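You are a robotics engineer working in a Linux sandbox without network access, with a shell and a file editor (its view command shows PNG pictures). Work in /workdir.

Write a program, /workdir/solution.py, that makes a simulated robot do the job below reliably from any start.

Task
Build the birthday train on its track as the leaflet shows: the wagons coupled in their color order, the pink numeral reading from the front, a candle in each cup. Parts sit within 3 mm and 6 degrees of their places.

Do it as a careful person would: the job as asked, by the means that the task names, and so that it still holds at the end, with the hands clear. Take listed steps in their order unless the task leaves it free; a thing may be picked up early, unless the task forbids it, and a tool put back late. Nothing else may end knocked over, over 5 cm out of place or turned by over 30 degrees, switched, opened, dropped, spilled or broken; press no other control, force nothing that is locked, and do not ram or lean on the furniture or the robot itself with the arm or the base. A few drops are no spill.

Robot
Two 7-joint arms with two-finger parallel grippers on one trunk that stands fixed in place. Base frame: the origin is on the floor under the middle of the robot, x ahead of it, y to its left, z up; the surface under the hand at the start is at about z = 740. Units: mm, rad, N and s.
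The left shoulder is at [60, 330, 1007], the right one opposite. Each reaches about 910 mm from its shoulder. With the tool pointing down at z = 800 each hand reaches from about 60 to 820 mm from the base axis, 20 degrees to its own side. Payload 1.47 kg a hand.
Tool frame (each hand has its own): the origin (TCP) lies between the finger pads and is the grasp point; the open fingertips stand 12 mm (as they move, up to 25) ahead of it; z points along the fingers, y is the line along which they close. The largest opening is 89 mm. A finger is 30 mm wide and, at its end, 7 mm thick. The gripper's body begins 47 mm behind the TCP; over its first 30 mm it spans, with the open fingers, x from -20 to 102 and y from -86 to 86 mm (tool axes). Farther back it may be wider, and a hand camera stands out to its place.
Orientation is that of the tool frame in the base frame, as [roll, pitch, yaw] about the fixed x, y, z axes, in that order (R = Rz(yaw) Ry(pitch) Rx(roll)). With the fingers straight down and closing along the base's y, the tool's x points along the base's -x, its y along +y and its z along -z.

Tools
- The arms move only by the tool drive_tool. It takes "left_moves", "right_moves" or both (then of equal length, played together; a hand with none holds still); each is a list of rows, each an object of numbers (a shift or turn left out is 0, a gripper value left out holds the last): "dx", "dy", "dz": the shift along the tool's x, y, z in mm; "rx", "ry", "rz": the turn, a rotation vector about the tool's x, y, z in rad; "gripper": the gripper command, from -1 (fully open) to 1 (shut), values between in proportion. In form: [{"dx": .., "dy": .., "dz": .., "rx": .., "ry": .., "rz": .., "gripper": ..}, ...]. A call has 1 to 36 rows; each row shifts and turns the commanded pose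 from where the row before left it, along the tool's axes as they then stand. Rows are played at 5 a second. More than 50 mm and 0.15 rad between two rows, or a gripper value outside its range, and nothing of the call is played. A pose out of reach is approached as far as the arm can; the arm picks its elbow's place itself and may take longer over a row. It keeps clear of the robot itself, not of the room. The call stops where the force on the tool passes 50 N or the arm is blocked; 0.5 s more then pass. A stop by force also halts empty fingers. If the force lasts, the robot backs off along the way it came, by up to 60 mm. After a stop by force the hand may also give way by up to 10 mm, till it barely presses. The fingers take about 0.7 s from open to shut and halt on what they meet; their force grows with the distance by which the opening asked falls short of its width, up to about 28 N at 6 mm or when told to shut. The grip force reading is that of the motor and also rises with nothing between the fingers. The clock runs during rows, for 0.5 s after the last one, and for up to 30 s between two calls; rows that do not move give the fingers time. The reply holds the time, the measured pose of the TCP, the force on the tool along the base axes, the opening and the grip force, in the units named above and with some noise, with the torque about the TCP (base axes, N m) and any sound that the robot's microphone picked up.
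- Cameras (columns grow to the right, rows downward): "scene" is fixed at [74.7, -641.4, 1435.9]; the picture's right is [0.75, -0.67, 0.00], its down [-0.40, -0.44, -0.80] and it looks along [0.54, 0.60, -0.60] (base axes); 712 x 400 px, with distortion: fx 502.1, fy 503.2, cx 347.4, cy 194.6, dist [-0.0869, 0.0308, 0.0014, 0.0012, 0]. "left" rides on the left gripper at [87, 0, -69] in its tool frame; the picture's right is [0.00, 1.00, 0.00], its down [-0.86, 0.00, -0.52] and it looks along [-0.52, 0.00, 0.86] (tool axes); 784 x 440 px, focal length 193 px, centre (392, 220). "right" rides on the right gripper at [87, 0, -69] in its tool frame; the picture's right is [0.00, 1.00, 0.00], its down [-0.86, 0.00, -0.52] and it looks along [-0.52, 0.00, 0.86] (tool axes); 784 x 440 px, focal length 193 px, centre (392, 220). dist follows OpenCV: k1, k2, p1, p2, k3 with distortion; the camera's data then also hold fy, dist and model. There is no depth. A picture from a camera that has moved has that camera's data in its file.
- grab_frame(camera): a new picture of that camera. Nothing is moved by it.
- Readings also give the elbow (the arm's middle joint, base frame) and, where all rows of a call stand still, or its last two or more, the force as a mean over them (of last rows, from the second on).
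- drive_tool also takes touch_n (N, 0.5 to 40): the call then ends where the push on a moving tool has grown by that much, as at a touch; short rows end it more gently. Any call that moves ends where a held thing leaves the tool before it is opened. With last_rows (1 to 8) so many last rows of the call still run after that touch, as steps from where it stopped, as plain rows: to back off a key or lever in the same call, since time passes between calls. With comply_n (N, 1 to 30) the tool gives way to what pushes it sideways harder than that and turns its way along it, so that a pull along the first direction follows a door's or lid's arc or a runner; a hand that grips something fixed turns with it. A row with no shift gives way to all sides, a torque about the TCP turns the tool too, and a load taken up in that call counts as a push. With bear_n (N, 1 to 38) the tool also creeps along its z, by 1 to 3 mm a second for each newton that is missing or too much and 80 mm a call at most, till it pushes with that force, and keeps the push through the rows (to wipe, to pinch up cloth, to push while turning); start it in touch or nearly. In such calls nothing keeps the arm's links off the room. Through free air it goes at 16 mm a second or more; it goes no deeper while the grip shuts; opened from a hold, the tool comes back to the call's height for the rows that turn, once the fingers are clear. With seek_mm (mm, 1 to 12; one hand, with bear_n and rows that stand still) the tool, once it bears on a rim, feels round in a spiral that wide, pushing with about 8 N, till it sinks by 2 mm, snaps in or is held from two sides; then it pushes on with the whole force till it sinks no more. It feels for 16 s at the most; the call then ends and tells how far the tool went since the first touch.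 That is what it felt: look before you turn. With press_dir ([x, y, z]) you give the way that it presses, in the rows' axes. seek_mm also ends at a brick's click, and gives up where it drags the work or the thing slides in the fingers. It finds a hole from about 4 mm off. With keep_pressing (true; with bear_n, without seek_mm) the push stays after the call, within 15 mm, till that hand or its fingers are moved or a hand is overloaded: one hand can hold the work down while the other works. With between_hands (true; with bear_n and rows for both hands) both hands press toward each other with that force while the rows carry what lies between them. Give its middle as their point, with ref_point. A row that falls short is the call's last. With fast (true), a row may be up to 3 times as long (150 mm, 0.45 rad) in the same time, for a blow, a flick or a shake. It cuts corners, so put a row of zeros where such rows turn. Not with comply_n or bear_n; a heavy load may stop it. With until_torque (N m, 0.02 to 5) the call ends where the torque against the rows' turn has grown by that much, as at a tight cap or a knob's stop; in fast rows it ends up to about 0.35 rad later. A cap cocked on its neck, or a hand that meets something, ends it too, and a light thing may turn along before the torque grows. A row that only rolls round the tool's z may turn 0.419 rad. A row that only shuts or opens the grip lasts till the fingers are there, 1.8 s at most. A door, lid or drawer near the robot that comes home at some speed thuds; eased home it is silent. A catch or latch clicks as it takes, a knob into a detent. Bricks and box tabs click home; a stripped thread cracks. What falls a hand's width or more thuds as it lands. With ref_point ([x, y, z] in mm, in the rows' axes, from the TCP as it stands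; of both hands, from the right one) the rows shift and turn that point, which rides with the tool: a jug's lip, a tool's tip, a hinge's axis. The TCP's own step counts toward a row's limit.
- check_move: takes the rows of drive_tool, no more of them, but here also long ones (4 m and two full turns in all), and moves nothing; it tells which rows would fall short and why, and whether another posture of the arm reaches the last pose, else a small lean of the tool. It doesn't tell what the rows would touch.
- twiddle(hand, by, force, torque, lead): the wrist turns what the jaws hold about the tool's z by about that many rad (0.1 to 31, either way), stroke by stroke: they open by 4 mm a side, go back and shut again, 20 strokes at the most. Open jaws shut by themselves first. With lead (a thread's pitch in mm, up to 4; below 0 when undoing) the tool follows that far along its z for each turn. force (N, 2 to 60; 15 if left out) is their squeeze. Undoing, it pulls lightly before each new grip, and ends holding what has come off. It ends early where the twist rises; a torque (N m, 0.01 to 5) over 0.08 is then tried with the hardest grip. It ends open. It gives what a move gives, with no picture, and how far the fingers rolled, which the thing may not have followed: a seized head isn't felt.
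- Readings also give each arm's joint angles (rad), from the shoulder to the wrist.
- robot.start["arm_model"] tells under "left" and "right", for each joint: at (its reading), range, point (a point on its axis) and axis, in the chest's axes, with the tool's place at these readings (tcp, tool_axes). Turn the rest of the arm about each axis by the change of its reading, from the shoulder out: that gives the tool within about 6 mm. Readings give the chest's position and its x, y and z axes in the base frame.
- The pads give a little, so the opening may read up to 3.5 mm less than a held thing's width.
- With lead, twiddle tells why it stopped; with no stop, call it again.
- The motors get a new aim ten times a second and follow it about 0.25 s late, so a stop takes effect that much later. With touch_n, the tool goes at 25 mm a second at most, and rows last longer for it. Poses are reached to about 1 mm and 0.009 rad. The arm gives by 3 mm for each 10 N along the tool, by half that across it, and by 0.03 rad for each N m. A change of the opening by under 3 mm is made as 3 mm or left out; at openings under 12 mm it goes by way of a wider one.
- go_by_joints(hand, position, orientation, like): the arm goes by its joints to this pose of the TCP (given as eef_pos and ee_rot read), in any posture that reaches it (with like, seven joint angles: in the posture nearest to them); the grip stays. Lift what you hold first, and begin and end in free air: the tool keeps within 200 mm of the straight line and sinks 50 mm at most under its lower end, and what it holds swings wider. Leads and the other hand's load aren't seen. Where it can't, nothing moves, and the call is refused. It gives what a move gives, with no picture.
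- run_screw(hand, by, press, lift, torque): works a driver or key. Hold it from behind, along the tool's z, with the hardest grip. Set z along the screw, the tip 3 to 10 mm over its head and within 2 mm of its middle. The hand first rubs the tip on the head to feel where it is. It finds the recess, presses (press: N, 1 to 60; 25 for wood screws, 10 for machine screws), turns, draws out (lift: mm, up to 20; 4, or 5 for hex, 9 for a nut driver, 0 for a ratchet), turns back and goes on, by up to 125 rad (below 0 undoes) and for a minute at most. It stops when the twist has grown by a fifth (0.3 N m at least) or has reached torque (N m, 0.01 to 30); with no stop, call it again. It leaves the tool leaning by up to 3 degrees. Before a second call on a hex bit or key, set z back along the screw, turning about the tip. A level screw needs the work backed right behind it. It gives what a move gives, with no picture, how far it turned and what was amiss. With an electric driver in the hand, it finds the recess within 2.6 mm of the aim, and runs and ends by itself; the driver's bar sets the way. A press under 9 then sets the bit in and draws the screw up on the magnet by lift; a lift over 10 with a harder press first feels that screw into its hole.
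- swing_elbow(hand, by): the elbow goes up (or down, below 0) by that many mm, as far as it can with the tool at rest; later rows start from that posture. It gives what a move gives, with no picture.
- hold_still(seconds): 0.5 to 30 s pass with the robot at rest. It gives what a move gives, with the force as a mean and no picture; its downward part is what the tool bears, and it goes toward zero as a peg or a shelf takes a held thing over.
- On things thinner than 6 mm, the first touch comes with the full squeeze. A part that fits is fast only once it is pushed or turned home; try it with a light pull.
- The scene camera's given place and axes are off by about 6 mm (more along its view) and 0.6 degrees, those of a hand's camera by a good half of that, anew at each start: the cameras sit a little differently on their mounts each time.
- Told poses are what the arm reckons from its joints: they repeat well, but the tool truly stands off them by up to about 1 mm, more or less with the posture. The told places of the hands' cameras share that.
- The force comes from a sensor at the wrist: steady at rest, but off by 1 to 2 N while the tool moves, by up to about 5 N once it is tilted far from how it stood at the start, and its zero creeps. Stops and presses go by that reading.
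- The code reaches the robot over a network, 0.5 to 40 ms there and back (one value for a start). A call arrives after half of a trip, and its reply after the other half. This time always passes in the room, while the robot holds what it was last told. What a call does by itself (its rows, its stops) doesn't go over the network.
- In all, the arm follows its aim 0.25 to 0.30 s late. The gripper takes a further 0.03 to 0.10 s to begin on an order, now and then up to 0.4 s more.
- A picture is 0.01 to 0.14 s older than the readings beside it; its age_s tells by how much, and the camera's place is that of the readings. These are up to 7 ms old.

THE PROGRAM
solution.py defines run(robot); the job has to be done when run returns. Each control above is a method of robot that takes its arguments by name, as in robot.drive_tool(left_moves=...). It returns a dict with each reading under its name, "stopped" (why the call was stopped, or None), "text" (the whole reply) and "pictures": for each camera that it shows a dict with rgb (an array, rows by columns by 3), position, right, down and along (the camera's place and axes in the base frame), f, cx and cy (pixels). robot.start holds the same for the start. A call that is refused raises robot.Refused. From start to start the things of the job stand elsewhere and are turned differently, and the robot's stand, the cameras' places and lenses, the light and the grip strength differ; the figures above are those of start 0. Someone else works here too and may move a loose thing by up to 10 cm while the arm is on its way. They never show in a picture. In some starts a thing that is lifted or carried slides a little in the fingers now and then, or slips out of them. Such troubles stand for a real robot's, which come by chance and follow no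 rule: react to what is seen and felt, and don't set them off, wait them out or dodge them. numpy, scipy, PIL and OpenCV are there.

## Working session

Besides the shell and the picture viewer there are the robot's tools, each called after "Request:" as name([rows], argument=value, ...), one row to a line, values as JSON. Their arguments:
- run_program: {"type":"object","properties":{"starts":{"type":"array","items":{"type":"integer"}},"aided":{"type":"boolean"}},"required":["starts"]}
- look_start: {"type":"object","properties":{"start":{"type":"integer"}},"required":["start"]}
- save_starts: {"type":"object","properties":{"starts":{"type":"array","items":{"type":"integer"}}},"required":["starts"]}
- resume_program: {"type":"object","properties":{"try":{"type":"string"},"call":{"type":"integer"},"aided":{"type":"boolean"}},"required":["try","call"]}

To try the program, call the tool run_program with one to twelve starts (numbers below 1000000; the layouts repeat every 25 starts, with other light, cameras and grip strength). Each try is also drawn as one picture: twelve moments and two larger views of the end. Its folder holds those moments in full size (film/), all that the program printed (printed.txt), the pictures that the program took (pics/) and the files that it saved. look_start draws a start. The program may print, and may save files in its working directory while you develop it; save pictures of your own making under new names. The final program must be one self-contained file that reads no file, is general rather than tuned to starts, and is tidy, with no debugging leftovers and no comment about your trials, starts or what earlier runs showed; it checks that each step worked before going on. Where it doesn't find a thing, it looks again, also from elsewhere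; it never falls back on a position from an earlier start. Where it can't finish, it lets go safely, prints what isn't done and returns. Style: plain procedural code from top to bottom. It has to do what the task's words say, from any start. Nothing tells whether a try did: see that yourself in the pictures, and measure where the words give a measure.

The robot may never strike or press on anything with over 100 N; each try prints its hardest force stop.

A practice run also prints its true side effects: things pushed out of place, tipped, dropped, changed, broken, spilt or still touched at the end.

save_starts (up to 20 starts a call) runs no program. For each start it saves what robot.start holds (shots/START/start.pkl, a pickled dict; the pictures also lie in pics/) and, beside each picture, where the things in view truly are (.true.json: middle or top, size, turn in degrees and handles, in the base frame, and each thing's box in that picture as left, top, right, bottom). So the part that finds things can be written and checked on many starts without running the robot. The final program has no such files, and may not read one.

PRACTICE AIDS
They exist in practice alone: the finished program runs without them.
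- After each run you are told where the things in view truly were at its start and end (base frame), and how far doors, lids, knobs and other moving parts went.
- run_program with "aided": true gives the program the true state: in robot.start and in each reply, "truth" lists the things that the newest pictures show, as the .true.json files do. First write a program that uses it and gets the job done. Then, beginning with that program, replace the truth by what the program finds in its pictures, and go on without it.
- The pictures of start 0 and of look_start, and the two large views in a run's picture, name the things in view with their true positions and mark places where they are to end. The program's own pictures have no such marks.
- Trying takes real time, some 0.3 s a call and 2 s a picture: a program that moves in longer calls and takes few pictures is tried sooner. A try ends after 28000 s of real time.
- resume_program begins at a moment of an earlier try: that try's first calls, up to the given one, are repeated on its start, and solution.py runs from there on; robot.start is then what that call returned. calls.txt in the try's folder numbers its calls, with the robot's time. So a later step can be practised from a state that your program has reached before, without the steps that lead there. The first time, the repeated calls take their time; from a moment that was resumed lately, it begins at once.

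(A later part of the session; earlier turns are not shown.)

```bash
cd /workdir && cat src/g_plan.py src/h_steps.py src/i_find.py
```

```text
# ---------------------------------------------------------------- choosing hand and grasp

# Where the pads take a part: the part's axis along which they close, the width there,
# the point between the pads, how far the fingertips reach past it, and a cost.
GRIPS = {'boiler': [('y', 32, (0, 0, 24.5), 7.5, 0), ('x', 56, (0, 0, 24.5), -7, 2)],
         'cab': [('y', 40, (0, 0, 44.5), 10.5, 0), ('y', 35.4, (0, 0, 16), 8, 1.5), ('z', 46, (0, 0, 23), 4, 3)],
         'stack': [('y', 25, (0, 0, 27), 8, 0), ('y', 15.5, (0, 0, 2), 4, 2), ('z', 31.3, (0, 0, 15.6), 4, 3)],
         'cup': [('y', 22, (0, 0, 15.5), 4.3, 0), ('y', 22, (0, 0, 18), 2.5, 1.5), ('y', 16.2, (0, 0, 1), 1.5, 2),
                 ('z', 20, (0, 0, 10), 4, 3)],
         'candle': [('y', 12, (0, 0, 52), 10, 0), ('y', 12, (0, 0, 20), 4, 2), ('z', 71, (0, 0, 35.5), 4, 3.5)],
         'numeral': [('y', 12, (3, 0, 40), 10, 0), ('x', 40, (0, 0, 27.5), 8, 0.5), ('z', 64, (8, 0, 32), 4, 3)],
         **dict.fromkeys(WAGONS, [('y', 40, (0, 0, 26), 4.5, 0),
                                  *(('x', 80, (0, y, z), 5, 2) for y in (-14, 14) for z in (17, 24))])}
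CLOSING = {'x': frame(yaw=90), 'y': frame(), 'z': frame(roll=90)}
# That point's offset from the pad's middle line, a limit to the fingertips' reach past it, and a cost.
PAD_PLACES = [(0, 99, 0), (7, 99, 0.5), (-7, 99, 0.5), (0, 3, 0.8), (4.5, 3, 0.9), (-4.5, 3, 0.9),
              (8, 3, 1.1), (-8, 3, 1.1), (12.5, 3, 1.6), (-12.5, 3, 1.6)]
PITCHES = [quarter + angle for quarter in range(0, 360, 90) for angle in (0, 10, 20, 35, 45, 55, 70, 80)]
HOVER = 45.0
SLACK = 9.0


@functools.lru_cache(maxsize=None)
def grasps(kind):
    """The tool's poses in the part's frame at which only the pads meet it, their widths and costs."""
    model, found = SHAPES[kind], []
    for (axis, width, point, depth, cost), pitch, flip, (side, limit, extra) in itertools.product(
            GRIPS[kind], PITCHES, (0, 180), PAD_PLACES):
        tool = (frame(*point) @ CLOSING[axis] @ frame(pitch=pitch) @ frame(yaw=flip, roll=180)
                @ frame(side, 0, min(depth, limit) - fingertip(width)))
        points = carry(tool, np.vstack(hand_points(width, width + SLACK)))
        if (depth_in(model, points[length(points - model['middle']) < model['radius'] + 1]) < -0.7).all():
            found.append((tool, width, cost + extra))
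    return tuple(map(np.array, zip(*found)))


def tool_costs(world, maps, hand, tools, widths):
    """How awkward each tool pose is for this hand; infinite where it is out of reach or meets something."""
    costs = np.full(len(tools), np.inf)
    tilt = np.degrees(np.arccos((-tools[:, 2, 2]).clip(-1, 1)))
    index = np.nonzero((tilt < 62) & (abs(tools[:, 2, 1]) < 0.55) & (tools[:, 1, 3] * HANDS[hand] > -330))[0]
    stretch, twist, bend, _ = posture(world['shoulder'][hand], frame(z=HOVER) @ tools[index])
    costs[index] = np.where((stretch < 640) & (stretch > 220) & (abs(twist) < 2.8) & (bend > 0.3),
                            (tilt[index] / 35) ** 2 + 6 * tools[index, 2, 1] ** 2 + np.maximum(stretch - 610, 0) / 40
                            + 2 * np.maximum(abs(twist) - 2.2, 0) + 3 * np.maximum(0.6 - bend, 0), np.inf)
    for banned_hand, banned in world['banned']:
        if banned_hand == hand:
            costs[(length((tools - banned)[:, :3, 3]) < 30) & ((tools * banned)[:, :3, :3].sum((1, 2)) > 2.95)] = np.inf
    for width in set(widths):
        index = np.nonzero(np.isfinite(costs) & (widths == width))[0]
        room = clearance(world, maps, hand, tools[index], width, width + SLACK)
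        costs[index] += np.where(room > 1.2, 0.15 * np.maximum(3 - room, 0), np.inf)
    return costs


def grasp_costs(world, maps, kind, poses):
    """For each hand and grasp: the least cost over these poses of the part, and which pose gives it."""
    tools, widths, _ = grasps(kind)
    everywhere = (np.array(poses)[:, None] @ tools).reshape(-1, 4, 4)
    costs = np.array([tool_costs(world, maps, hand, everywhere, np.tile(widths, len(poses))) for hand in HANDS])
    costs = costs.reshape(2, len(poses), -1)
    return costs.min(1), costs.argmin(1)


def free_spots(world, maps, kind, near):
    """A few open places on the table, close to the points given."""
    bare = (maps['fingers'] == 0) & (cv2.morphologyEx(world['bare'], cv2.MORPH_CLOSE, square(91)) > 0)
    room = cv2.distanceTransform(bare.astype(np.uint8), cv2.DIST_L2, 3)
    spots = np.array(list(itertools.product(range(300, 700, 20), range(-480, 481, 20))), float)
    spare = room[cells(spots)] - SHAPES[kind]['radius']
    costs = sum(length(spots - point[:2]) for point in near) / 500 - np.minimum(spare, 110) / 80
    chosen = []
    for index in np.argsort(costs):
        if spare[index] > 25 and len(chosen) < 6 and all(length(spots[index] - spot) > 110 for spot, _ in chosen):
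            chosen.append((spots[index], costs[index] - costs.min()))
    return chosen


def stopovers(world, maps, kind, pose, goal):
    """Poses in which the part may be set down on its way, with their costs."""
    rests = RESTS[kind][:1] if pose[2, 2] > 0.8 else RESTS[kind]
    return [(resting(kind, rest, yaw, *spot), cost + (rest != (0, 0)))
            for spot, cost in free_spots(world, maps, kind, (pose[:3, 3], goal[:3, 3]))
            for rest in rests for yaw in distinct_yaws(kind, rest, 30)]


def rough_plan(world, maps, thing):
    """A pinch from above at any turn, good enough to lift the part out of a tight spot."""
    kind, pose = thing['kind'], thing['pose']
    middle, options = carry(pose, SHAPES[kind]['solids'][0][1].mean(0)), []
    for heading, lean, side, depth in itertools.product(range(0, 360, 10), (0, 20, 40), range(-12, 13, 6), (0, 2, 4)):
        across = carry(inverse(frame(*middle, heading)) @ pose, SHAPES[kind]['points'])[:, 1]
        width = np.ceil(np.ptp(across))
        tool = (frame(*middle, heading) @ hand_pose(0, (across.min() + across.max()) / 2, 0, 0, lean)
                @ frame(side, 0, depth - fingertip(min(width, 89))))
        options.append((tool, min(width, 89), np.inf if width > 80 else width / 30 + abs(side) / 6 - depth / 2))
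    tools, widths, grip_costs = map(np.array, zip(*options))
    total = np.array([tool_costs(world, maps, hand, tools, widths) + grip_costs for hand in HANDS])
    side, best = np.unravel_index(total.argmin(), total.shape)
    if not np.isfinite(total[side, best]):
        world['banned'] = []
        lose(world, thing, 'the fingers have no room round it')
    grasp = inverse(pose) @ tools[best]
    return dict(hand=list(HANDS)[side], width=widths[best], grasp=grasp, approach=grasp, target=pose, leg='rough')


def plan_transfer(world, thing, goal):
    """The first leg of the cheapest way to get the part to its goal.

    A round part that stands on its head is first tipped over, just above the table.
    """
    kind, pose = thing['kind'], thing['pose']
    maps = obstacle_maps(world, thing)
    on_head = kind in ROUND and pose[2, 2] < -0.8
    for spot, _ in free_spots(world, maps, kind, [pose[:3, 3]])[:1] if on_head else []:
        goal = resting(kind, (105, 0), 0, *spot, TABLE + 8)
    tools, widths, grip_costs = grasps(kind)
    sources = look_alikes(kind, pose)
    if kind == 'boiler':
        pivot = frame(*GRIPS[kind][0][2])
        sources += [pose @ pivot @ frame(roll=roll) @ inverse(pivot) for roll in (-20, -13, -7, 7, 13, 20)]
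    at_source, source_index = grasp_costs(world, maps, kind, sources)
    places = [goal]
    costs, choices = ([found] for found in grasp_costs(world, maps, kind, look_alikes(kind, goal)))
    onward = np.array(costs)
    if (at_source + costs[0] + grip_costs).min() > 6:
        extras = [0]
        for place, extra in stopovers(world, maps, kind, pose, goal):
            for column, entry in zip((places, extras, costs, choices),
                                     (place, extra, *grasp_costs(world, maps, kind, look_alikes(kind, place, 30)))):
                column.append(entry)
        costs, remaining = np.array(costs), np.append(0, np.full(len(places) - 1, np.inf))
        for _ in range(4):
            onward = costs + remaining[:, None, None]
            remaining[1:] = ((costs + onward.min(0) + grip_costs).min((1, 2)) + extras + 4)[1:]
    total = at_source + onward.min(0) + grip_costs
    for side, hand in enumerate(HANDS):
        away = length((world['aim'][hand] - home(world, hand))[:3, 3]) > 10
        total[side] += abs(pose[1, 3] + goal[1, 3] - 2 * world['shoulder'][hand][1]) / 2000 - 0.15 * away
    side, grasp = np.unravel_index(total.argmin(), total.shape)
    if not np.isfinite(total[side, grasp]):
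        return rough_plan(world, maps, thing)
    place = onward[:, side, grasp].argmin()
    source = sources[source_index[side, grasp]]
    thing['pose'] = nearest_alike(kind, pose, source)
    return dict(hand=list(HANDS)[side], width=widths[grasp], grasp=tools[grasp],
                approach=inverse(thing['pose']) @ source @ tools[grasp], leg='stopover' if place or on_head else 'last',
                target=look_alikes(kind, places[place], 30 if place else 15)[choices[place][side, grasp]])


def checked_plan(world, thing, goal):
    """A plan whose whole way the robot confirms."""
    for trial in range(12):
        plan = plan_transfer(world, thing, goal)
        hand = plan['hand']
        use_hand(world, hand)
        take, give = thing['pose'] @ plan['approach'], plan['target'] @ plan['grasp']
        there = [raised(take, HOVER + 10), take, raised(take, HOVER)]
        if in_reach(world, hand, [*there, raised(give, HOVER + 10), give]):
            return plan
        if length((world['aim'][hand] - home(world, hand))[:3, 3]) > 10 and trial == 0:
            park(world, hand)
        else:
            world['banned'].append((hand, give if in_reach(world, hand, there) else take))
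    raise Setback('no way there is in reach')


# ---------------------------------------------------------------- the leaflet's steps

LOOSE = ['purple', 'blue', 'orange', 'boiler', 'cab', 'numeral', 'stack'] + ['cup'] * 4
# How far a coupling lets a wagon roll either way.
PLAY = 1.3
CANDLE_SEATS = [frame(x, 0, 6) for x in (-75, -25, 25, 75)]


def leaflet():
    """Each step: the part, its place, and the earlier step whose part takes it (None for the track and chassis)."""
    steps = []

    def add(name, kind, on, x, z):
        steps.append(dict(name=name, kind=kind, on=on, offset=frame(x, 0, z), tries=0))
        return steps[-1]

    boiler = add('boiler', 'boiler', None, -19.6, 33.7)
    add('cab', 'cab', None, 32, 42)
    add('smoke stack', 'stack', boiler, -15.7, 42.7)
    wagons = [add(f'{kind} wagon', kind, None, 114 + 102 * i, 12) for i, kind in enumerate(WAGONS)]
    add('numeral', 'numeral', wagons[0], 0, 22)
    cups = [add(f'cup {i + 1}', 'cup', wagon_step, x, 22)
            for i, (wagon_step, x) in enumerate(itertools.product(wagons[1:], (-22, 22)))]
    for i, cup in enumerate(cups):
        add(f'candle {i + 1}', 'candle', cup, 0, 5)
    return steps


def new_thing(kind):
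    """lead is where to look if its pose is in doubt, step the step that placed it, parent what it sits on."""
    return dict(kind=kind, pose=None, lead=None, step=None, parent=None)


def things_of(world, kind):
    return [thing for thing in world['things'] if thing['kind'] == kind]


def part_of(world, step):
    """The thing that this step has put in place, if any."""
    return next((thing for thing in world['things'] if thing['step'] is step), None)


def base_of(world, step):
    return things_of(world, 'track')[0] if step['on'] is None else part_of(world, step['on'])


def support_of(world, step):
    """The thing whose hole, peg or pin takes this step's part; None while that isn't in place itself."""
    if step['kind'] in WAGONS[1:]:
        ahead = things_of(world, WAGONS[WAGONS.index(step['kind']) - 1])[0]
        return ahead if ahead['step'] else None
    return base_of(world, step)


def place_of(world, step):
    """Where the step's part belongs. A wagon follows the pin ahead sideways, and lengthwise only beyond its play."""
    base, support = base_of(world, step)['pose'], support_of(world, step)
    place = frame(*carry(base, step['offset'][:3, 3]), np.degrees(np.arctan2(base[1, 0], base[0, 0])))
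    if step['kind'] in WAGONS[1:] and support:
        along, across, _ = carry(inverse(place) @ support['pose'], (51, 0, 0)) + [51, 0, 0]
        place = place @ frame(along - np.clip(along, -PLAY, PLAY), 0.6 * across)
    return place


def is_at(kind, pose, place):
    distance, angle = apart(kind, pose, place)
    return distance < 2.8 and angle < 5.5


def open_steps(world):
    return [step for step in world['steps'] if not part_of(world, step)]


def ready_steps(world, kind):
    """The open steps that could take a part of this kind now."""
    return [step for step in open_steps(world) if step['kind'] == kind and support_of(world, step)]


# ---------------------------------------------------------------- keeping track of the things

# Survey poses for the left hand, as x, y, heading and lean; the right hand mirrors them.
# The leans differ, so that no edge lies behind the fingers twice while the camera is calibrated.
SURVEYS = [[(380, 390, 0, 5), (600, 390, 0, 18), (600, 130, 0, 22), (380, 130, 0, 9)],
           [(300, 430, 90, 25), (560, 430, 90, 25), (600, 200, 70, 10), (560, -20, -90, 10), (290, 60, -90, 15)]]
# Search scores that settle it or leave it possible.
SURE, POSSIBLE = 0.7, 0.45
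# The share of an outline that confirms a pose, the one that shows a part to be in its seat, and within how many pixels.
CONFIRMED, SEATED, BLUR = 0.45, 0.55, 1.3
# How far a part may be off its seat. Along the line of sight the rack tells better than a candle where that stands.
SEAT_SPREAD = (1.5, 1.5, 0.7, 2, 2, 2)
RACK_SPREAD = (0.05, 1.2, 0.05, 0.05, 0.05, 0.05)


def relocate(world, thing, pose):
    """Gives a thing a new pose, and moves along what sits on it."""
    for child in known_things(world):
        if child['parent'] is thing:
            relocate(world, child, pose @ inverse(thing['pose']) @ child['pose'])
    thing['pose'] = pose


def doubt(world, thing):
    """Notes that a part, and what sits on it, has to be looked for again."""
    for child in known_things(world):
        if child['parent'] is thing:
            doubt(world, child)
    thing.update(lead=middle_of(thing['kind'], thing['pose']), parent=None, step=None)


def usual_spread(world, thing, views):
    """How far a thing's pose may be off.

    How the track stands lengthwise shows only near its ends: from all sides, or in one view till the cab is on.
    """
    if thing['kind'] == 'track':
        ends = carry(thing['pose'], [(0, 0, 0), (330, 0, 0)])
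        near = sum(length((ends - view['tool'][:3, 3])[:, :2]).min() < 130 for view in views)
        shown = near >= (3 if things_of(world, 'cab')[0]['step'] else 1)
        return 2.0 if shown else 0.02, 2.0, 0.7, 0.05, 0.05, 0.4
    if thing['parent'] is None:
        return 2.0, 2.0, 0.7, 0.05, 0.05, 1.2
    play_room = 1.5 if thing['kind'] in WAGONS else 0.7
    return play_room, play_room, 0.3, 0.05, 0.05, 1.2


def at_known_height(world, thing):
    """A thing's pose, at the height that it must have if it is the track or the rack, or sits in its place."""
    pose = thing['pose']
    if thing['step']:
        return raised(pose, (place_of(world, thing['step']) - pose)[2, 3])
    return raised(pose, TABLE - pose[2, 3]) if thing['kind'] in FIXTURES else pose


def refresh(world, thing, views, spread=None):
    """Fits a thing, after what it sits on, to new views. Tells how well they confirm it, or 0 if they don't."""
    if not views:
        return 0.0
    if thing['parent'] is not None:
        refresh(world, thing['parent'], views)
    kind, held = thing['kind'], world['held']
    others = shapes_of(known_things(world, thing))
    if held:
        others.append((SHAPES[held['thing']['kind']], views[-1]['tool'] @ held['pose']))
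    guess = at_known_height(world, thing)
    about = guess if kind == 'track' else level_frame(guess[:3, 3], views[-1]['tool'])
    if thing['parent'] and thing['parent']['kind'] == 'rack':
        spread = RACK_SPREAD
    pose, quality = fit(views, kind, guess, spread or usual_spread(world, thing, views), others, about, BLUR)
    if quality < CONFIRMED:
        return 0.0
    relocate(world, thing, nearest_alike(kind, pose, thing['pose']))
    return quality


def survey_pictures(world, hand, stations):
    use_hand(world, hand)
    set_gap(world, hand, 89)
    taken = []
    for x, y, heading, lean in stations:
        if attempt(travel, world, hand, hand_pose(x, y * HANDS[hand], TABLE + 260, heading * HANDS[hand], lean)):
            taken.append((world['robot'].grab_frame(camera=hand)['pictures'][hand], tool_pose(world, hand)))
    return taken


def survey(world, stations):
    """Views of the whole table from both hands. The first ones also calibrate the cameras."""
    views = []
    for hand in reversed(HANDS):
        taken = survey_pictures(world, hand, stations)
        if taken and world['mount_quality'][hand] < 0.8:
            mount, quality = calibrate([picture for picture, _ in taken])
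            if quality > world['mount_quality'][hand]:
                world['mount'][hand], world['mount_quality'][hand] = mount, quality
        views += [make_view(picture, tool, world['mount'][hand], 89) for picture, tool in taken]
    world['bare'] |= bare_table(views)
    world['surroundings'] = surroundings(world['bare'], known_things(world))
    return views


def search_table(world, views, kind, others, tumbled=False, near=None):
    def allowed(place):
        on_table = place[0] > 150 and world['surroundings'][cells(place)] < 110
        return on_table and (near is None or length((place - near)[:2]) < 260)

    return search(views, kind, shapes_of(others), allowed, tumbled)


def find_fixture(world, thing, views):
    """Confirms the track or the rack where it was, or else searches the views for it."""
    kind, known = thing['kind'], thing['pose'] is not None
    if known and refresh(world, thing, views):
        return
    found = search_table(world, views, kind, [other for other in known_things(world, thing) if not other['parent']])
    if not found or found[0][0] < (SEATED if known else POSSIBLE):
        return
    if known:
        return relocate(world, thing, nearest_alike(kind, found[0][1], thing['pose']))
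    thing['pose'] = found[0][1]
    for candle, seat in zip(things_of(world, 'candle'), CANDLE_SEATS * (kind == 'rack')):
        if candle['pose'] is None:
            candle.update(pose=thing['pose'] @ seat, parent=thing)


def take_stock(world, stations, leave_out=None):
    """Surveys the table for the track, the rack and all missing parts. Returns the views that it took."""
    views = survey(world, stations)
    for kind in FIXTURES:
        find_fixture(world, things_of(world, kind)[0], views)
    for kind in dict.fromkeys([*LOOSE, 'candle']):
        missing = [thing for thing in things_of(world, kind) if thing['pose'] is None and thing is not leave_out]
        for thing, (score, pose) in zip(missing, missing and search_table(world, views, kind, known_things(world))):
            if score > POSSIBLE:
                thing.update(pose=pose, lead=None if score > SURE and pose[2, 2] > 0.999 else middle_of(kind, pose))
    world['surroundings'] = surroundings(world['bare'], known_things(world))
    return views


def look_around(world, place):
    """Views of a place from three sides, with the hand that is nearer."""
    hand = min(HANDS, key=lambda name: length(world['shoulder'][name] - place))
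    use_hand(world, hand)
    set_gap(world, hand, 89)
    outward = place[:2] - world['shoulder'][hand][:2]
    spot = world['shoulder'][hand][:2] + unit(outward) * np.clip(length(outward), 300, 640)
    bearing = np.degrees(np.arctan2(outward[1], outward[0]))
    turns = (110, 0, -110) if wrist_twist(world, hand) < 0 else (-110, 0, 110)
    return [look(world, hand) for turn in turns
            if attempt(travel, world, hand, hand_pose(*spot, TABLE + 160, bearing + turn, 12))]


def neighbours(world, place, reach):
    """The known things that come within reach of a place, seen from above."""
    return [thing for thing in known_things(world)
            if length((carry(thing['pose'], box_round(thing['kind'])) - place)[:, :2]).min() < reach]


def free_seats(world, kind):
    """The pose, parent and step that a part of this kind would have in each free seat of the train or the rack."""
    seats = [dict(pose=place_of(world, step), parent=base_of(world, step), step=step)
             for step in ready_steps(world, kind)]
    rack = things_of(world, 'rack')[0]
    if kind == 'candle' and rack['pose'] is not None:
        seats += [dict(pose=rack['pose'] @ seat, parent=rack, step=None) for seat in CANDLE_SEATS]
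    taken = [thing['pose'] for thing in known_things(world) if thing['kind'] == kind]
    return [seat for seat in seats if all(length((seat['pose'] - pose)[:3, 3]) > 8 for pose in taken)]


def look_closely(world, kind, place, follow_up=True):
    """The score and pose of the best match for a lost part round a place, and the views that show it."""
    views = look_around(world, place)
    for thing in neighbours(world, place, 100):
        if thing['kind'] in FIXTURES:
            find_fixture(world, thing, views)
    for thing in neighbours(world, place, 200):
        if thing['kind'] not in FIXTURES:
            refresh(world, thing, views)
    others = known_things(world)
    seated = [fit(views, kind, seat['pose'], SEAT_SPREAD, shapes_of(others), blur=BLUR)
              for seat in free_seats(world, kind) if length((seat['pose'][:3, 3] - place)[:2]) < 150]
    found = [(quality + 0.08, pose) for pose, quality in seated if quality > SEATED]
    for tumbled in (False, True):
        if all(score < 0.82 for score, _ in found):
            found += search_table(world, views, kind, others, tumbled, place)
    score, pose = best_first([*found, (0.0, None)])[0]
    if follow_up and pose is not None and length((middle_of(kind, pose) - place)[:2]) > 110:
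        return best_first([(score - 0.1, pose, views), look_closely(world, kind, middle_of(kind, pose), False)])[0]
    return score, pose, views


def find_again(world, thing):
    """Looks closely where a part was last. If that doesn't settle it, surveys the table for more leads."""
    kind, leads = thing['kind'], [] if thing['lead'] is None else [thing['lead']]
    thing.update(pose=None, lead=None)
    best = (0.0, None, [])
    for stations in [None, *SURVEYS]:
        if stations:
            views = take_stock(world, stations, thing)
            leads = [middle_of(kind, pose) for _, pose in search_table(world, views, kind, known_things(world))]
        for lead in leads[:3]:
            if best[0] < SURE:
                best = best_first([best, look_closely(world, kind, lead)])[0]
        if best[0] > (POSSIBLE if stations else SURE):
            break
    else:
        raise Impasse(f'the {kind} part is nowhere to be seen')
    _, pose, views = best
    thing.update(next((seat for seat in free_seats(world, kind) if is_at(kind, pose, seat['pose'])), dict(pose=pose)))
    for other in neighbours(world, middle_of(kind, pose), 120):
        if other is not thing and other['kind'] not in FIXTURES and not refresh(world, other, views):
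            doubt(world, other)
```

```bash
cd /workdir && cat src/j_handle.py src/k_task.py; cat trace_tail.py; cat endstat.py
```

```text
# ---------------------------------------------------------------- picking up and setting down

# How far over its seat a part first meets the rim, peg or pin that takes it.
ENTRY = {'boiler': 8, 'cab': 14, 'stack': 10.5, 'numeral': 8, 'cup': 8, 'candle': 15,
         **dict.fromkeys(WAGONS, 10.2)}
# Where to try when it doesn't go in: along and across the camera's line of sight.
TAPS = [(0, 0), (0, 0), (0.6, 0), (-0.6, 0), (0, 0.5), (0, -0.5), (0, 0), (1.1, 0), (-1.1, 0), (0.6, 0.6),
        (-0.6, -0.6), (0.6, -0.6), (-0.6, 0.6), (0, 1), (0, -1), (1.7, 0), (-1.7, 0), (0, 0), (1.2, 0.8),
        (-1.2, -0.8), (1.2, -0.8), (-1.2, 0.8), (2.5, 0), (-2.5, 0)]
# How far the hand strays away from its shoulder on the way down.
DRIFT = 0.25
# The tool's poses in a wagon's frame at which the pads take its coupling pin.
PIN_WIDTH = 6
PIN_GRASPS = np.array([frame(58.5, 0, 17.5, 0, lean) @ frame(yaw=flip, roll=180) @ frame(z=-fingertip(PIN_WIDTH))
                       for lean in (0, 20, 35) for flip in (0, 180)])


def lose(world, thing, reason):
    doubt(world, thing)
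    raise Setback(reason)


def inspect(world, thing, view):
    """Fits the part to a view from close above, and gives up the plan if it isn't as expected."""
    kind, before = thing['kind'], thing['pose']
    upright = before[2, 2] > 0.999
    spread = (3, 3, 0.7, 0.05, 0.05, 4) if upright and thing['parent'] is None else (2.5, 2.5, 1, 3, 3, 3)
    if not refresh(world, thing, [view], spread):
        lose(world, thing, 'it is no longer there')
    if kind in (*WAGONS, 'boiler') and upright:
        others = shapes_of(known_things(world, thing))
        this_way, other_way = (fit([view], kind, thing['pose'] @ frame(yaw=yaw), spread, others)[1] for yaw in (0, 180))
        if other_way > this_way + 0.04:
            lose(world, thing, 'it points the other way')


def pick_up(world, thing, plan):
    kind, hand, width = thing['kind'], plan['hand'], plan['width']
    maps = obstacle_maps(world, thing)
    take = thing['pose'] @ plan['approach']
    opening = next((width + spare for spare in (26, 18)
                    if clearance(world, maps, hand, take[None], width, width + spare)[0] > 1.2), width + SLACK)
    travel(world, hand, raised(take, HOVER))
    set_gap(world, hand, opening)
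    views = [look(world, hand)]
    inspect(world, thing, views[0])

    take = thing['pose'] @ plan['approach']
    move(world, hand, raised(take, HOVER - 12))
    touched = lower(world, hand, HOVER - 12, 4, 5)
    if touched and world['aim'][hand][2, 3] - take[2, 3] > 3:
        world['banned'].append((hand, take))
        lose(world, thing, 'the fingers met something on the way down')
    if touched:
        move(world, hand, raised(world['aim'][hand], 1.5))
    views.append(look(world, hand))
    before = thing['pose']
    tilt = 0.05 if before[2, 2] > 0.999 else 2
    confirmed = refresh(world, thing, views[1:], (2, 2, 0.3, tilt, tilt, 2))
    if not confirmed or apart(kind, thing['pose'], before)[0] > 3.5:
        lose(world, thing, 'it was moved')
    refresh(world, thing, views, (1, 1, 0.7, tilt, tilt, 1.5))
    take = thing['pose'] @ plan['approach']
    take = raised(take, world['aim'][hand][2, 3] - take[2, 3])
    if length((take - world['aim'][hand])[:3, 3]) > 0.8 or length(turn_between(take, world['aim'][hand])) > 0.02:
        move(world, hand, take)

    set_gap(world, hand, 0)
    if plan['leg'] == 'rough':
        world['banned'].append((hand, take))
        width = np.clip(finger_gap(world, hand) + 1, 10, width)
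    if not width - 4 < finger_gap(world, hand) < width + 2.5:
        world['banned'].append((hand, take))
        set_gap(world, hand, opening)
        lose(world, thing, 'the fingers closed on something else')
    in_hand, planned = inverse(tool_pose(world, hand)) @ thing['pose'], inverse(plan['grasp'])
    pivot = carry(in_hand, GRIPS[kind][0][2])
    if kind != 'boiler':
        in_hand = turned(in_hand, turn_between(in_hand, planned) * [1, 0, 1], pivot)
    centring = (carry(planned, GRIPS[kind][0][2]) - pivot)[1]
    world['held'] = dict(thing=thing, hand=hand, width=width, pose=shifted(in_hand, (0, centring, 0)))
    thing.update(pose=None, parent=None, step=None)


def check_grip(world, view):
    """Measures how the part sits in the fingers: as it was, sagged under its weight, or slid some other way."""
    held = world['held']
    kind, tool = held['thing']['kind'], view['tool']
    believed, others = tool @ held['pose'], shapes_of(known_things(world))
    pads = level_frame(carry(tool, (0, 0, fingertip(held['width']) - 6)), tool)
    roll = 4 if kind in ('boiler', 'cab') else 1
    results = []
    for sag, spread, penalty in ((0, (0.3, 0.3, 0.3, roll / 2, 0.5, 0.5), 0), (4, (0.5, 0.3, 3.5, roll, 3, 0.5), 0.08),
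                                 (0, (2.5, 0.4, 4, roll, 8, 0.7), 0.35)):
        pose, quality = fit([view], kind, raised(believed, -sag), spread, others, pads)
        results.append((quality - penalty, pose))
    held['pose'] = inverse(tool) @ nearest_alike(kind, best_first(results)[0][1], believed)


def hold_at(world, pose):
    """The tool pose that puts the held part at this pose."""
    return pose @ inverse(world['held']['pose'])


def height_left(world, target):
    held = world['held']
    return (tool_pose(world, held['hand']) @ held['pose'] - target)[2, 3]


def let_go(world):
    held = world['held']
    hand, thing = held['hand'], held['thing']
    thing['pose'] = tool_pose(world, hand) @ held['pose']
    world['held'] = None
    set_gap(world, hand, held['width'] + SLACK)
    attempt(move, world, hand, raised(world['aim'][hand], HOVER), 12)


def set_down(world, target, margin=8):
    """Sets the held part on the table, feeling its way down from margin over it."""
    hand, thing = world['held']['hand'], world['held']['thing']
    travel(world, hand, hold_at(world, raised(target, margin + 6)))
    check_grip(world, look(world, hand))
    move(world, hand, hold_at(world, raised(target, margin)))
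    lower(world, hand, margin + 12, 1.5, 3)
    let_go(world)
    thing['pose'] = target
    if target[2, 2] < 0.999:
        doubt(world, thing)


def put_away(world):
    """Sets the held part down on the nearest free spot that suits the present grasp."""
    held = world['held']
    hand, kind = held['hand'], held['thing']['kind']
    maps, now = obstacle_maps(world), world['aim'][hand] @ held['pose']
    places = [(alike, cost + length(turn_between(alike, now)) / 3)
              for place, cost in stopovers(world, maps, kind, now, now) for alike in look_alikes(kind, place)]
    tools = np.array([hold_at(world, place) for place, _ in places]).reshape(-1, 4, 4)
    costs = tool_costs(world, maps, hand, tools, np.full(len(tools), held['width'])) + [cost for _, cost in places]
    for index in np.argsort(costs)[:10]:
        if np.isfinite(costs[index]) and in_reach(world, hand, [raised(tools[index], HOVER), tools[index]]):
            set_down(world, places[index][0], 35)
            return doubt(world, held['thing'])
    put_down_here(world)


def put_down_here(world):
    """Lowers the held part onto whatever is below, and lets go."""
    hand, thing = world['held']['hand'], world['held']['thing']
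    lower(world, hand, world['aim'][hand][2, 3] - TABLE, 3, 3)
    thing['lead'] = world['aim'][hand][:3, 3]
    let_go(world)


def feel_in(world, step, planned):
    """Brings the held part over its place, and feels it in.

    A part that keeps stopping deep in its seat is home as well: it has slid a little in the fingers.
    """
    hand, kind = world['held']['hand'], step['kind']
    entry, support, deep_stops = ENTRY[kind], support_of(world, step), 0
    inward = DRIFT * unit(world['shoulder'][hand][:2] - planned[:2, 3])

    def aim_by_eye():
        view = look(world, hand)
        if not refresh(world, support, [view]):
            world['train_in_doubt'] = True
            raise Setback('its place is not as expected')
        check_grip(world, view)
        return nearest_alike(kind, place_of(world, step), planned)

    travel(world, hand, hold_at(world, raised(planned, entry + 16)))
    target = aim_by_eye()
    for count, (along, across) in enumerate(TAPS):
        if count % 6 == 0:
            move(world, hand, hold_at(world, raised(target, entry + 6)))
            target = aim_by_eye()
        move(world, hand, hold_at(world, shifted(target, (*inward, entry + 3))) @ frame(along, across))
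        lower(world, hand, entry + 7, 1.5, 3)
        if 2.5 < height_left(world, target) < entry - 2:
            lower(world, hand, height_left(world, target) + 3, 1.5, 8)
        deep_stops += height_left(world, target) < entry / 2
        if height_left(world, target) < 2.5 or deep_stops == 4:
            return
        move(world, hand, raised(world['aim'][hand], entry + 3 - height_left(world, target)))
    raise Setback('it does not go in')


def stray(wagon):
    """How far a wagon stands behind its place on the track, through the play in all couplings ahead of it."""
    return carry(inverse(wagon['parent']['pose'] @ wagon['step']['offset']), wagon['pose'][:3, 3])[0]


def true_up(world, wagon):
    """Rolls the last wagon to its place by its pin, first to and fro by a coupling's play to centre the next one."""
    maps, widths = obstacle_maps(world, wagon), np.full(len(PIN_GRASPS), PIN_WIDTH)
    tools = wagon['pose'] @ PIN_GRASPS
    options = [(-cost, hand, tool) for hand in HANDS
               for cost, tool in zip(tool_costs(world, maps, hand, tools, widths), tools) if np.isfinite(cost)]
    for _, hand, tool in best_first(options):
        use_hand(world, hand)
        if in_reach(world, hand, [raised(tool, HOVER), tool]):
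            break
    else:
        raise Setback('its pin is out of reach')
    travel(world, hand, raised(tool, HOVER))
    set_gap(world, hand, PIN_WIDTH + SLACK)
    if not lower(world, hand, HOVER, 4, 5):
        set_gap(world, hand, 0)
        rearward = wagon['pose'][:3, 0]
        goal = tool_pose(world, hand)[:3, 3] @ rearward - stray(wagon)
        for beyond in (PLAY, -PLAY, 0, 0):
            left = goal + beyond - tool_pose(world, hand)[:3, 3] @ rearward
            attempt(move, world, hand, shifted(world['aim'][hand], left * rearward))
        set_gap(world, hand, PIN_WIDTH + SLACK)
    move(world, hand, raised(world['aim'][hand], HOVER), 12)


# ---------------------------------------------------------------- the job

def sits_right(world, thing, views):
    """Whether the views show the part in its place."""
    kind, step = thing['kind'], thing['step']
    relocate(world, thing, nearest_alike(kind, place_of(world, step), thing['pose']))
    return refresh(world, thing, views, SEAT_SPREAD) > SEATED and is_at(kind, thing['pose'], place_of(world, step))


def check_train(world):
    """Looks along the whole train, and reopens the steps whose parts aren't in their places."""
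    track = things_of(world, 'track')[0]
    for x, kinds in ((50, ('boiler', 'cab', 'stack', 'purple', 'numeral')), (267, ('blue', 'orange', 'cup', 'candle'))):
        views = look_around(world, carry(track['pose'], (x, 0, 40)))
        if not refresh(world, track, views):
            take_stock(world, SURVEYS[0])
            views = look_around(world, carry(track['pose'], (x, 0, 40)))
        for step in world['steps']:
            thing = part_of(world, step)
            if thing and step['kind'] in kinds and not sits_right(world, thing, views):
                print(f"{step['name']}: it may have left its place")
                doubt(world, thing)
    world['train_in_doubt'] = False


def choose_part(world, step):
    """A part for the step: a missing one first, then one from the table, then one from the rack; the nearest."""
    def order(thing):
        place = thing['lead'] if thing['pose'] is None else thing['pose'][:3, 3]
        return (thing['pose'] is not None and thing['lead'] is None, thing['parent'] is not None,
                0 if place is None else length(place - place_of(world, step)[:3, 3]))

    return min((thing for thing in things_of(world, step['kind']) if thing['step'] is None), key=order)


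def work_on(world, step):
    """One leg of a step: finds the part, or takes it to its place or to where it can be gripped better."""
    thing = choose_part(world, step)
    if thing['pose'] is None or thing['lead'] is not None:
        return find_again(world, thing)
    plan = checked_plan(world, thing, place_of(world, step))
    pick_up(world, thing, plan)
    if plan['leg'] == 'rough':
        return put_away(world)
    if plan['leg'] == 'stopover':
        return set_down(world, plan['target'])
    feel_in(world, step, plan['target'])
    let_go(world)
    thing.update(step=step, parent=base_of(world, step))
    world['banned'] = []
    if not sits_right(world, thing, [look(world, plan['hand'])]):
        lose(world, thing, 'it may not sit right')


def recover(world):
    """Gets both hands empty and up after a setback."""
    for _ in range(3):
        if world['held']:
            attempt(put_away, world)
    if world['held']:
        attempt(put_down_here, world)
    for hand in HANDS:
        if world['aim'][hand][2, 3] < TABLE + 150:
            attempt(move, world, hand, raised(world['aim'][hand], HOVER), 12)


def build(world):
    """Works on the first open step until none is left."""
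    while open_steps(world):
        step = open_steps(world)[0]
        step['tries'] += 1
        if step['tries'] > 24:
            raise Impasse(f"too many setbacks with the {step['name']}")
        try:
            if world['train_in_doubt']:
                check_train(world)
            else:
                work_on(world, step)
        except Setback as setback:
            print(f"{step['name']}: {setback}")
            recover(world)


def finish(world):
    """Looks the train over and mends what is amiss, until all is in place."""
    wagons = [things_of(world, kind)[0] for kind in WAGONS[1:]]
    for limit in (1.8, 2.2, 2.5, 2.8):
        check_train(world)
        if open_steps(world):
            build(world)
        elif all(abs(stray(wagon)) < limit for wagon in wagons):
            return
        elif not attempt(true_up, world, wagons[-1]):
            recover(world)
    raise Impasse('the train does not pass the last check')


def new_world(robot):
    chest = np.array(robot.start['chest position'])
    world = dict(robot=robot, state=robot.start, steps=leaflet(), held=None, banned=[], train_in_doubt=False,
                 things=[new_thing(kind) for kind in [*FIXTURES, *LOOSE] + ['candle'] * 4],
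                 shoulder={hand: chest + robot.start['arm_model'][hand]['point'][1] for hand in HANDS},
                 mount=dict.fromkeys(HANDS, CAMERA_MOUNT), mount_quality=dict.fromkeys(HANDS, 0.0),
                 bare=np.zeros(MAP_SIZE, np.uint8), surroundings=np.zeros(MAP_SIZE, np.uint8))
    world['aim'] = {hand: tool_pose(world, hand) for hand in HANDS}
    return world


def begin(world):
    """Brings the arms into a known posture and finds the things."""
    for hand in [hand for hand in HANDS if not settle_posture(world, hand)]:
        park(world, hand)
    for stations in SURVEYS:
        if any(thing['pose'] is None for thing in world['things']):
            take_stock(world, stations)
    if things_of(world, 'track')[0]['pose'] is None:
        raise Impasse('the track is nowhere to be seen')


def stand_clear(world):
    """Takes both hands well above the table."""
    park(world, 'left')
    attempt(travel, world, 'right', hand_pose(420, -80, TABLE + 300, 0, 30))


def run(robot):
    world = new_world(robot)
    try:
        begin(world)
        build(world)
        finish(world)
        print('The train is built.')
    except (Impasse, Setback, robot.Refused) as trouble:
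        print('Giving up:', trouble)
        print('Not done:', ', '.join([step['name'] for step in open_steps(world)] + ['the last check']))
        recover(world)
    stand_clear(world)


# ================= development tracing (not part of the final program) =================
import pickle as _pickle, time as _time, traceback as _tb
_LOG = open('trace.txt', 'w'); _W = {}; _VIEWS = []; _FITS = []; _TRUTH = {}
_NAME = {'train track': 'track', 'engine boiler': 'boiler', 'smoke stack': 'stack', 'engine cab': 'cab', 'purple wagon': 'purple',
         'blue wagon': 'blue', 'orange wagon': 'orange', 'number four': 'numeral', 'candle cup': 'cup', 'birthday candle': 'candle'}
def _T(*a):
    print('%7.1f' % _W.get('clock', 0), *a, file=_LOG, flush=True)
def _P(p):
    if p is None: return 'None'
    e = Rotation.from_matrix(p[:3, :3]).as_euler('xyz', degrees=True)
    return '(%.1f %.1f %.1f | y%.1f p%.1f r%.1f)' % (*p[:3, 3], e[2], e[1], e[0])
def _true(kind, pose):
    c = [t for t in _W.get('truth', []) if _NAME.get(t['name']) == kind]
    if not c or pose is None: return ''
    m = carry(pose, {'track': (165, 0, 0), 'boiler': (-2.5, 0, 26.5)}.get(kind, SHAPES[kind]['middle']))
    t = min(c, key=lambda t: length(np.array(t['centre']) - m))
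    d = m - t['centre']
    return ' TRUE err(%.1f %.1f %.1f) yaw %s' % (*d, t.get('yaw'))
class _Robot:
    def __init__(s, r): s.r = r; s.start = r.start; s.Refused = r.Refused; s.n = 0; _W['truth'] = r.start.get('truth', [])
    def __getattr__(s, name):
        def call(**k):
            s.n += 1
            try: r = getattr(s.r, name)(**k)
            except s.r.Refused as e:
                _T('   #%d %s REFUSED %s' % (s.n, name, e)); raise
            _W['clock'] = r.get('clock', _W.get('clock', 0))
            if r.get('truth'): _W['truth'] = r['truth']
            if name == 'drive_tool':
                h = 'left' if 'left_moves' in k else 'right'; rows = k[h + '_moves']
                _T('   #%d %s %d rows %s -> %s gap %.1f F %s %s' % (s.n, h, len(rows), {a: b for a, b in k.items() if 'moves' not in a} or rows[-1].get('gripper', ''),
                   np.round(r[h + '_eef_pos'], 1), r[h + '_finger_gap'], np.round(r[h + '_force'], 1), r['stopped'] or ''),
                   *[l for l in r['text'].split('\n') if 'sound' in l.lower() or 'heard' in l.lower()])
            elif name == 'check_move': _T('   #%d check: %s' % (s.n, r['text'][:150].replace('\n', ' ')))
            elif name == 'go_by_joints': _T('   #%d joints %s %s' % (s.n, k['hand'], np.round(r[k['hand'] + '_joint angles'], 2)), r['stopped'] or '')
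            else: _T('   #%d %s' % (s.n, name), k)
            return r
        return call
def _wrap(name, after=None, before=None):
    f = globals()[name]
    def g(*a, **k):
        if before: _T(name, before(*a, **k))
        t = _time.process_time()
        r = f(*a, **k)
        if after: _T(' ', name, after(r, *a, **k), '[%.1fs]' % (_time.process_time() - t))
        return r
    globals()[name] = g
def _mv(r, picture, tool, mount, gap):
    r['id'] = len(_VIEWS); _VIEWS.append(1)
    ok, png = cv2.imencode('.png', np.asarray(picture['rgb']))
    _pickle.dump(dict(png=png, f=picture['f'], cx=picture['cx'], cy=picture['cy'], tool=tool, mount=mount, gap=gap, truth=_W.get('truth')), open('view%03d.pkl' % r['id'], 'wb'))
    return 'v%d %s' % (r['id'], _P(tool))
_wrap('make_view', _mv)
def _names(others):
    kinds = {id(m): k for k, m in SHAPES.items()}
    return [(kinds[id(m)], p) for m, p in others]
_fit = fit; _depth = [0]
def fit(views, kind, guess, spread, others=(), about=None, blur=0.9):
    r = _fit(views, kind, guess, spread, others, about, blur)
    if not _depth[0]:
        _FITS.append(dict(views=[v['id'] for v in views], kind=kind, guess=guess, spread=spread, others=_names(others), about=about, result=r))
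        d = r[0][:3, 3] - guess[:3, 3]
        _T('    fit%d %s v%s q%.2f %s moved(%.1f %.1f %.1f) %.1fdeg%s' % (len(_FITS) - 1, kind, [v['id'] for v in views], r[1], _P(r[0]), *d, np.degrees(length(turn_between(guess, r[0]))), _true(kind, r[0])))
    return r
_search = search
def search(views, kind, others, allowed, *a, **k):
    _depth[0] += 1; t = _time.process_time()
    r = _search(views, kind, others, allowed, *a, **k)
    _depth[0] -= 1
    _FITS.append(dict(views=[v['id'] for v in views], kind=kind, others=_names(others), result=r))
    _T('    search%d %s v%s [%.1fs]' % (len(_FITS) - 1, kind, [v['id'] for v in views], _time.process_time() - t))
    for s, p in r[:6]: _T('        %.2f %s%s' % (s, _P(p), _true(kind, p)))
    return r
_wrap('calibrate', lambda r, p: 'q%.2f %s' % (r[1], _P(r[0])))
_wrap('plan_transfer', lambda r, w, t, g: '%s %s final=%s w%s take%s give%s' % (t['kind'], r['hand'], r['leg'] == 'last', r['width'], _P(t['pose'] @ r['approach']), _P(r['target'] @ r['grasp'])))
_wrap('work_on', before=lambda w, s: '========== ' + s['name'])
for _n in ('rough_plan', 'pick_up', 'set_down', 'put_away', 'feel_in', 'let_go', 'take_stock', 'look_around', 'find_again', 'recover'):
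    _wrap(_n, before=lambda *a, **k: '')
_wrap('lower', lambda r, w, h, *a, **k: '%s %s' % (r, a))
_wrap('height_left', lambda r, *a: '%.1f' % r)
_wrap('sits_right', lambda r, w, t, *a: '%s %s' % (r, np.round(apart(t['kind'], t['pose'], place_of(w, t['step'])), 1)))
_init = Setback.__init__
def _si(s, *a):
    _T('!!!!! SETBACK', *a); Exception.__init__(s, *a)
Setback.__init__ = _si
_run = run
def run(robot):
    t = _time.time()
    try: _run(_Robot(robot))
    except Exception:
        _T(_tb.format_exc()); print(_tb.format_exc()[-1200:])
    _pickle.dump(_FITS, open('fits.pkl', 'wb'))
    print('clock %.0f real %.0f' % (_W.get('clock', 0), _time.time() - t))
_wrap('stray', lambda r, *a: '%.1f' % r)
_wrap('true_up', before=lambda *a: '')
import sys, glob, pickle, numpy as np
NOM={'engine boiler':[-186.0],'smoke stack':[-199.3],'engine cab':[-132],'purple wagon':[-51.2],'blue wagon':[50.8],'orange wagon':[152.8],'number four':[-50],
     'candle cup':[30,74,132,176],'birthday candle':[30,74,132,176]}
allE={}
for run in sorted(sum((glob.glob(f'/workdir/runs/{n}_start*') for n in sys.argv[1].split(',')),[])):
    F=pickle.load(open(run+'/fits.pkl','rb'))
    yaws=[np.arctan2(f['result'][0][1,0],f['result'][0][0,0]) for f in F if f['kind']=='track' and 'guess' in f and f['result'][1]>0.6]
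    a=np.angle(np.exp(1j*np.array(yaws)).mean()); ax=np.array([np.cos(a),np.sin(a)]); ay=np.array([-ax[1],ax[0]])
    last={}
    for f in sorted(glob.glob(run+'/view*.pkl'))[-6:]:
        T=pickle.load(open(f,'rb'))['truth']
        tr=[t for t in T if t['name']=='train track']
        if not tr: continue
        tr=tr[0]
        for t in T:
            if t['name'] in NOM:
                d=np.array(t['centre'][:2])-tr['centre'][:2]; i=np.argmin(abs(d@ax-np.array(NOM[t['name']])))
                last[t['name'],i]=(d@ax-NOM[t['name']][i],d@ay)
    for k,e in last.items(): allE.setdefault(k,[]).append(e)
    w=max(last,key=lambda k:np.hypot(*last[k]))
    print(run.split('/')[-1],'yaw %.1f/%.0f'%(np.degrees(a),tr['yaw']),len(last),'worst',w[0],w[1],np.round(last[w],1))
for k in sorted(allE): e=np.array(allE[k]); print(k[0],k[1],len(e),'mean',e.mean(0).round(2),'sd',e.std(0).round(2),'max',np.hypot(*e.T).max().round(1))
```

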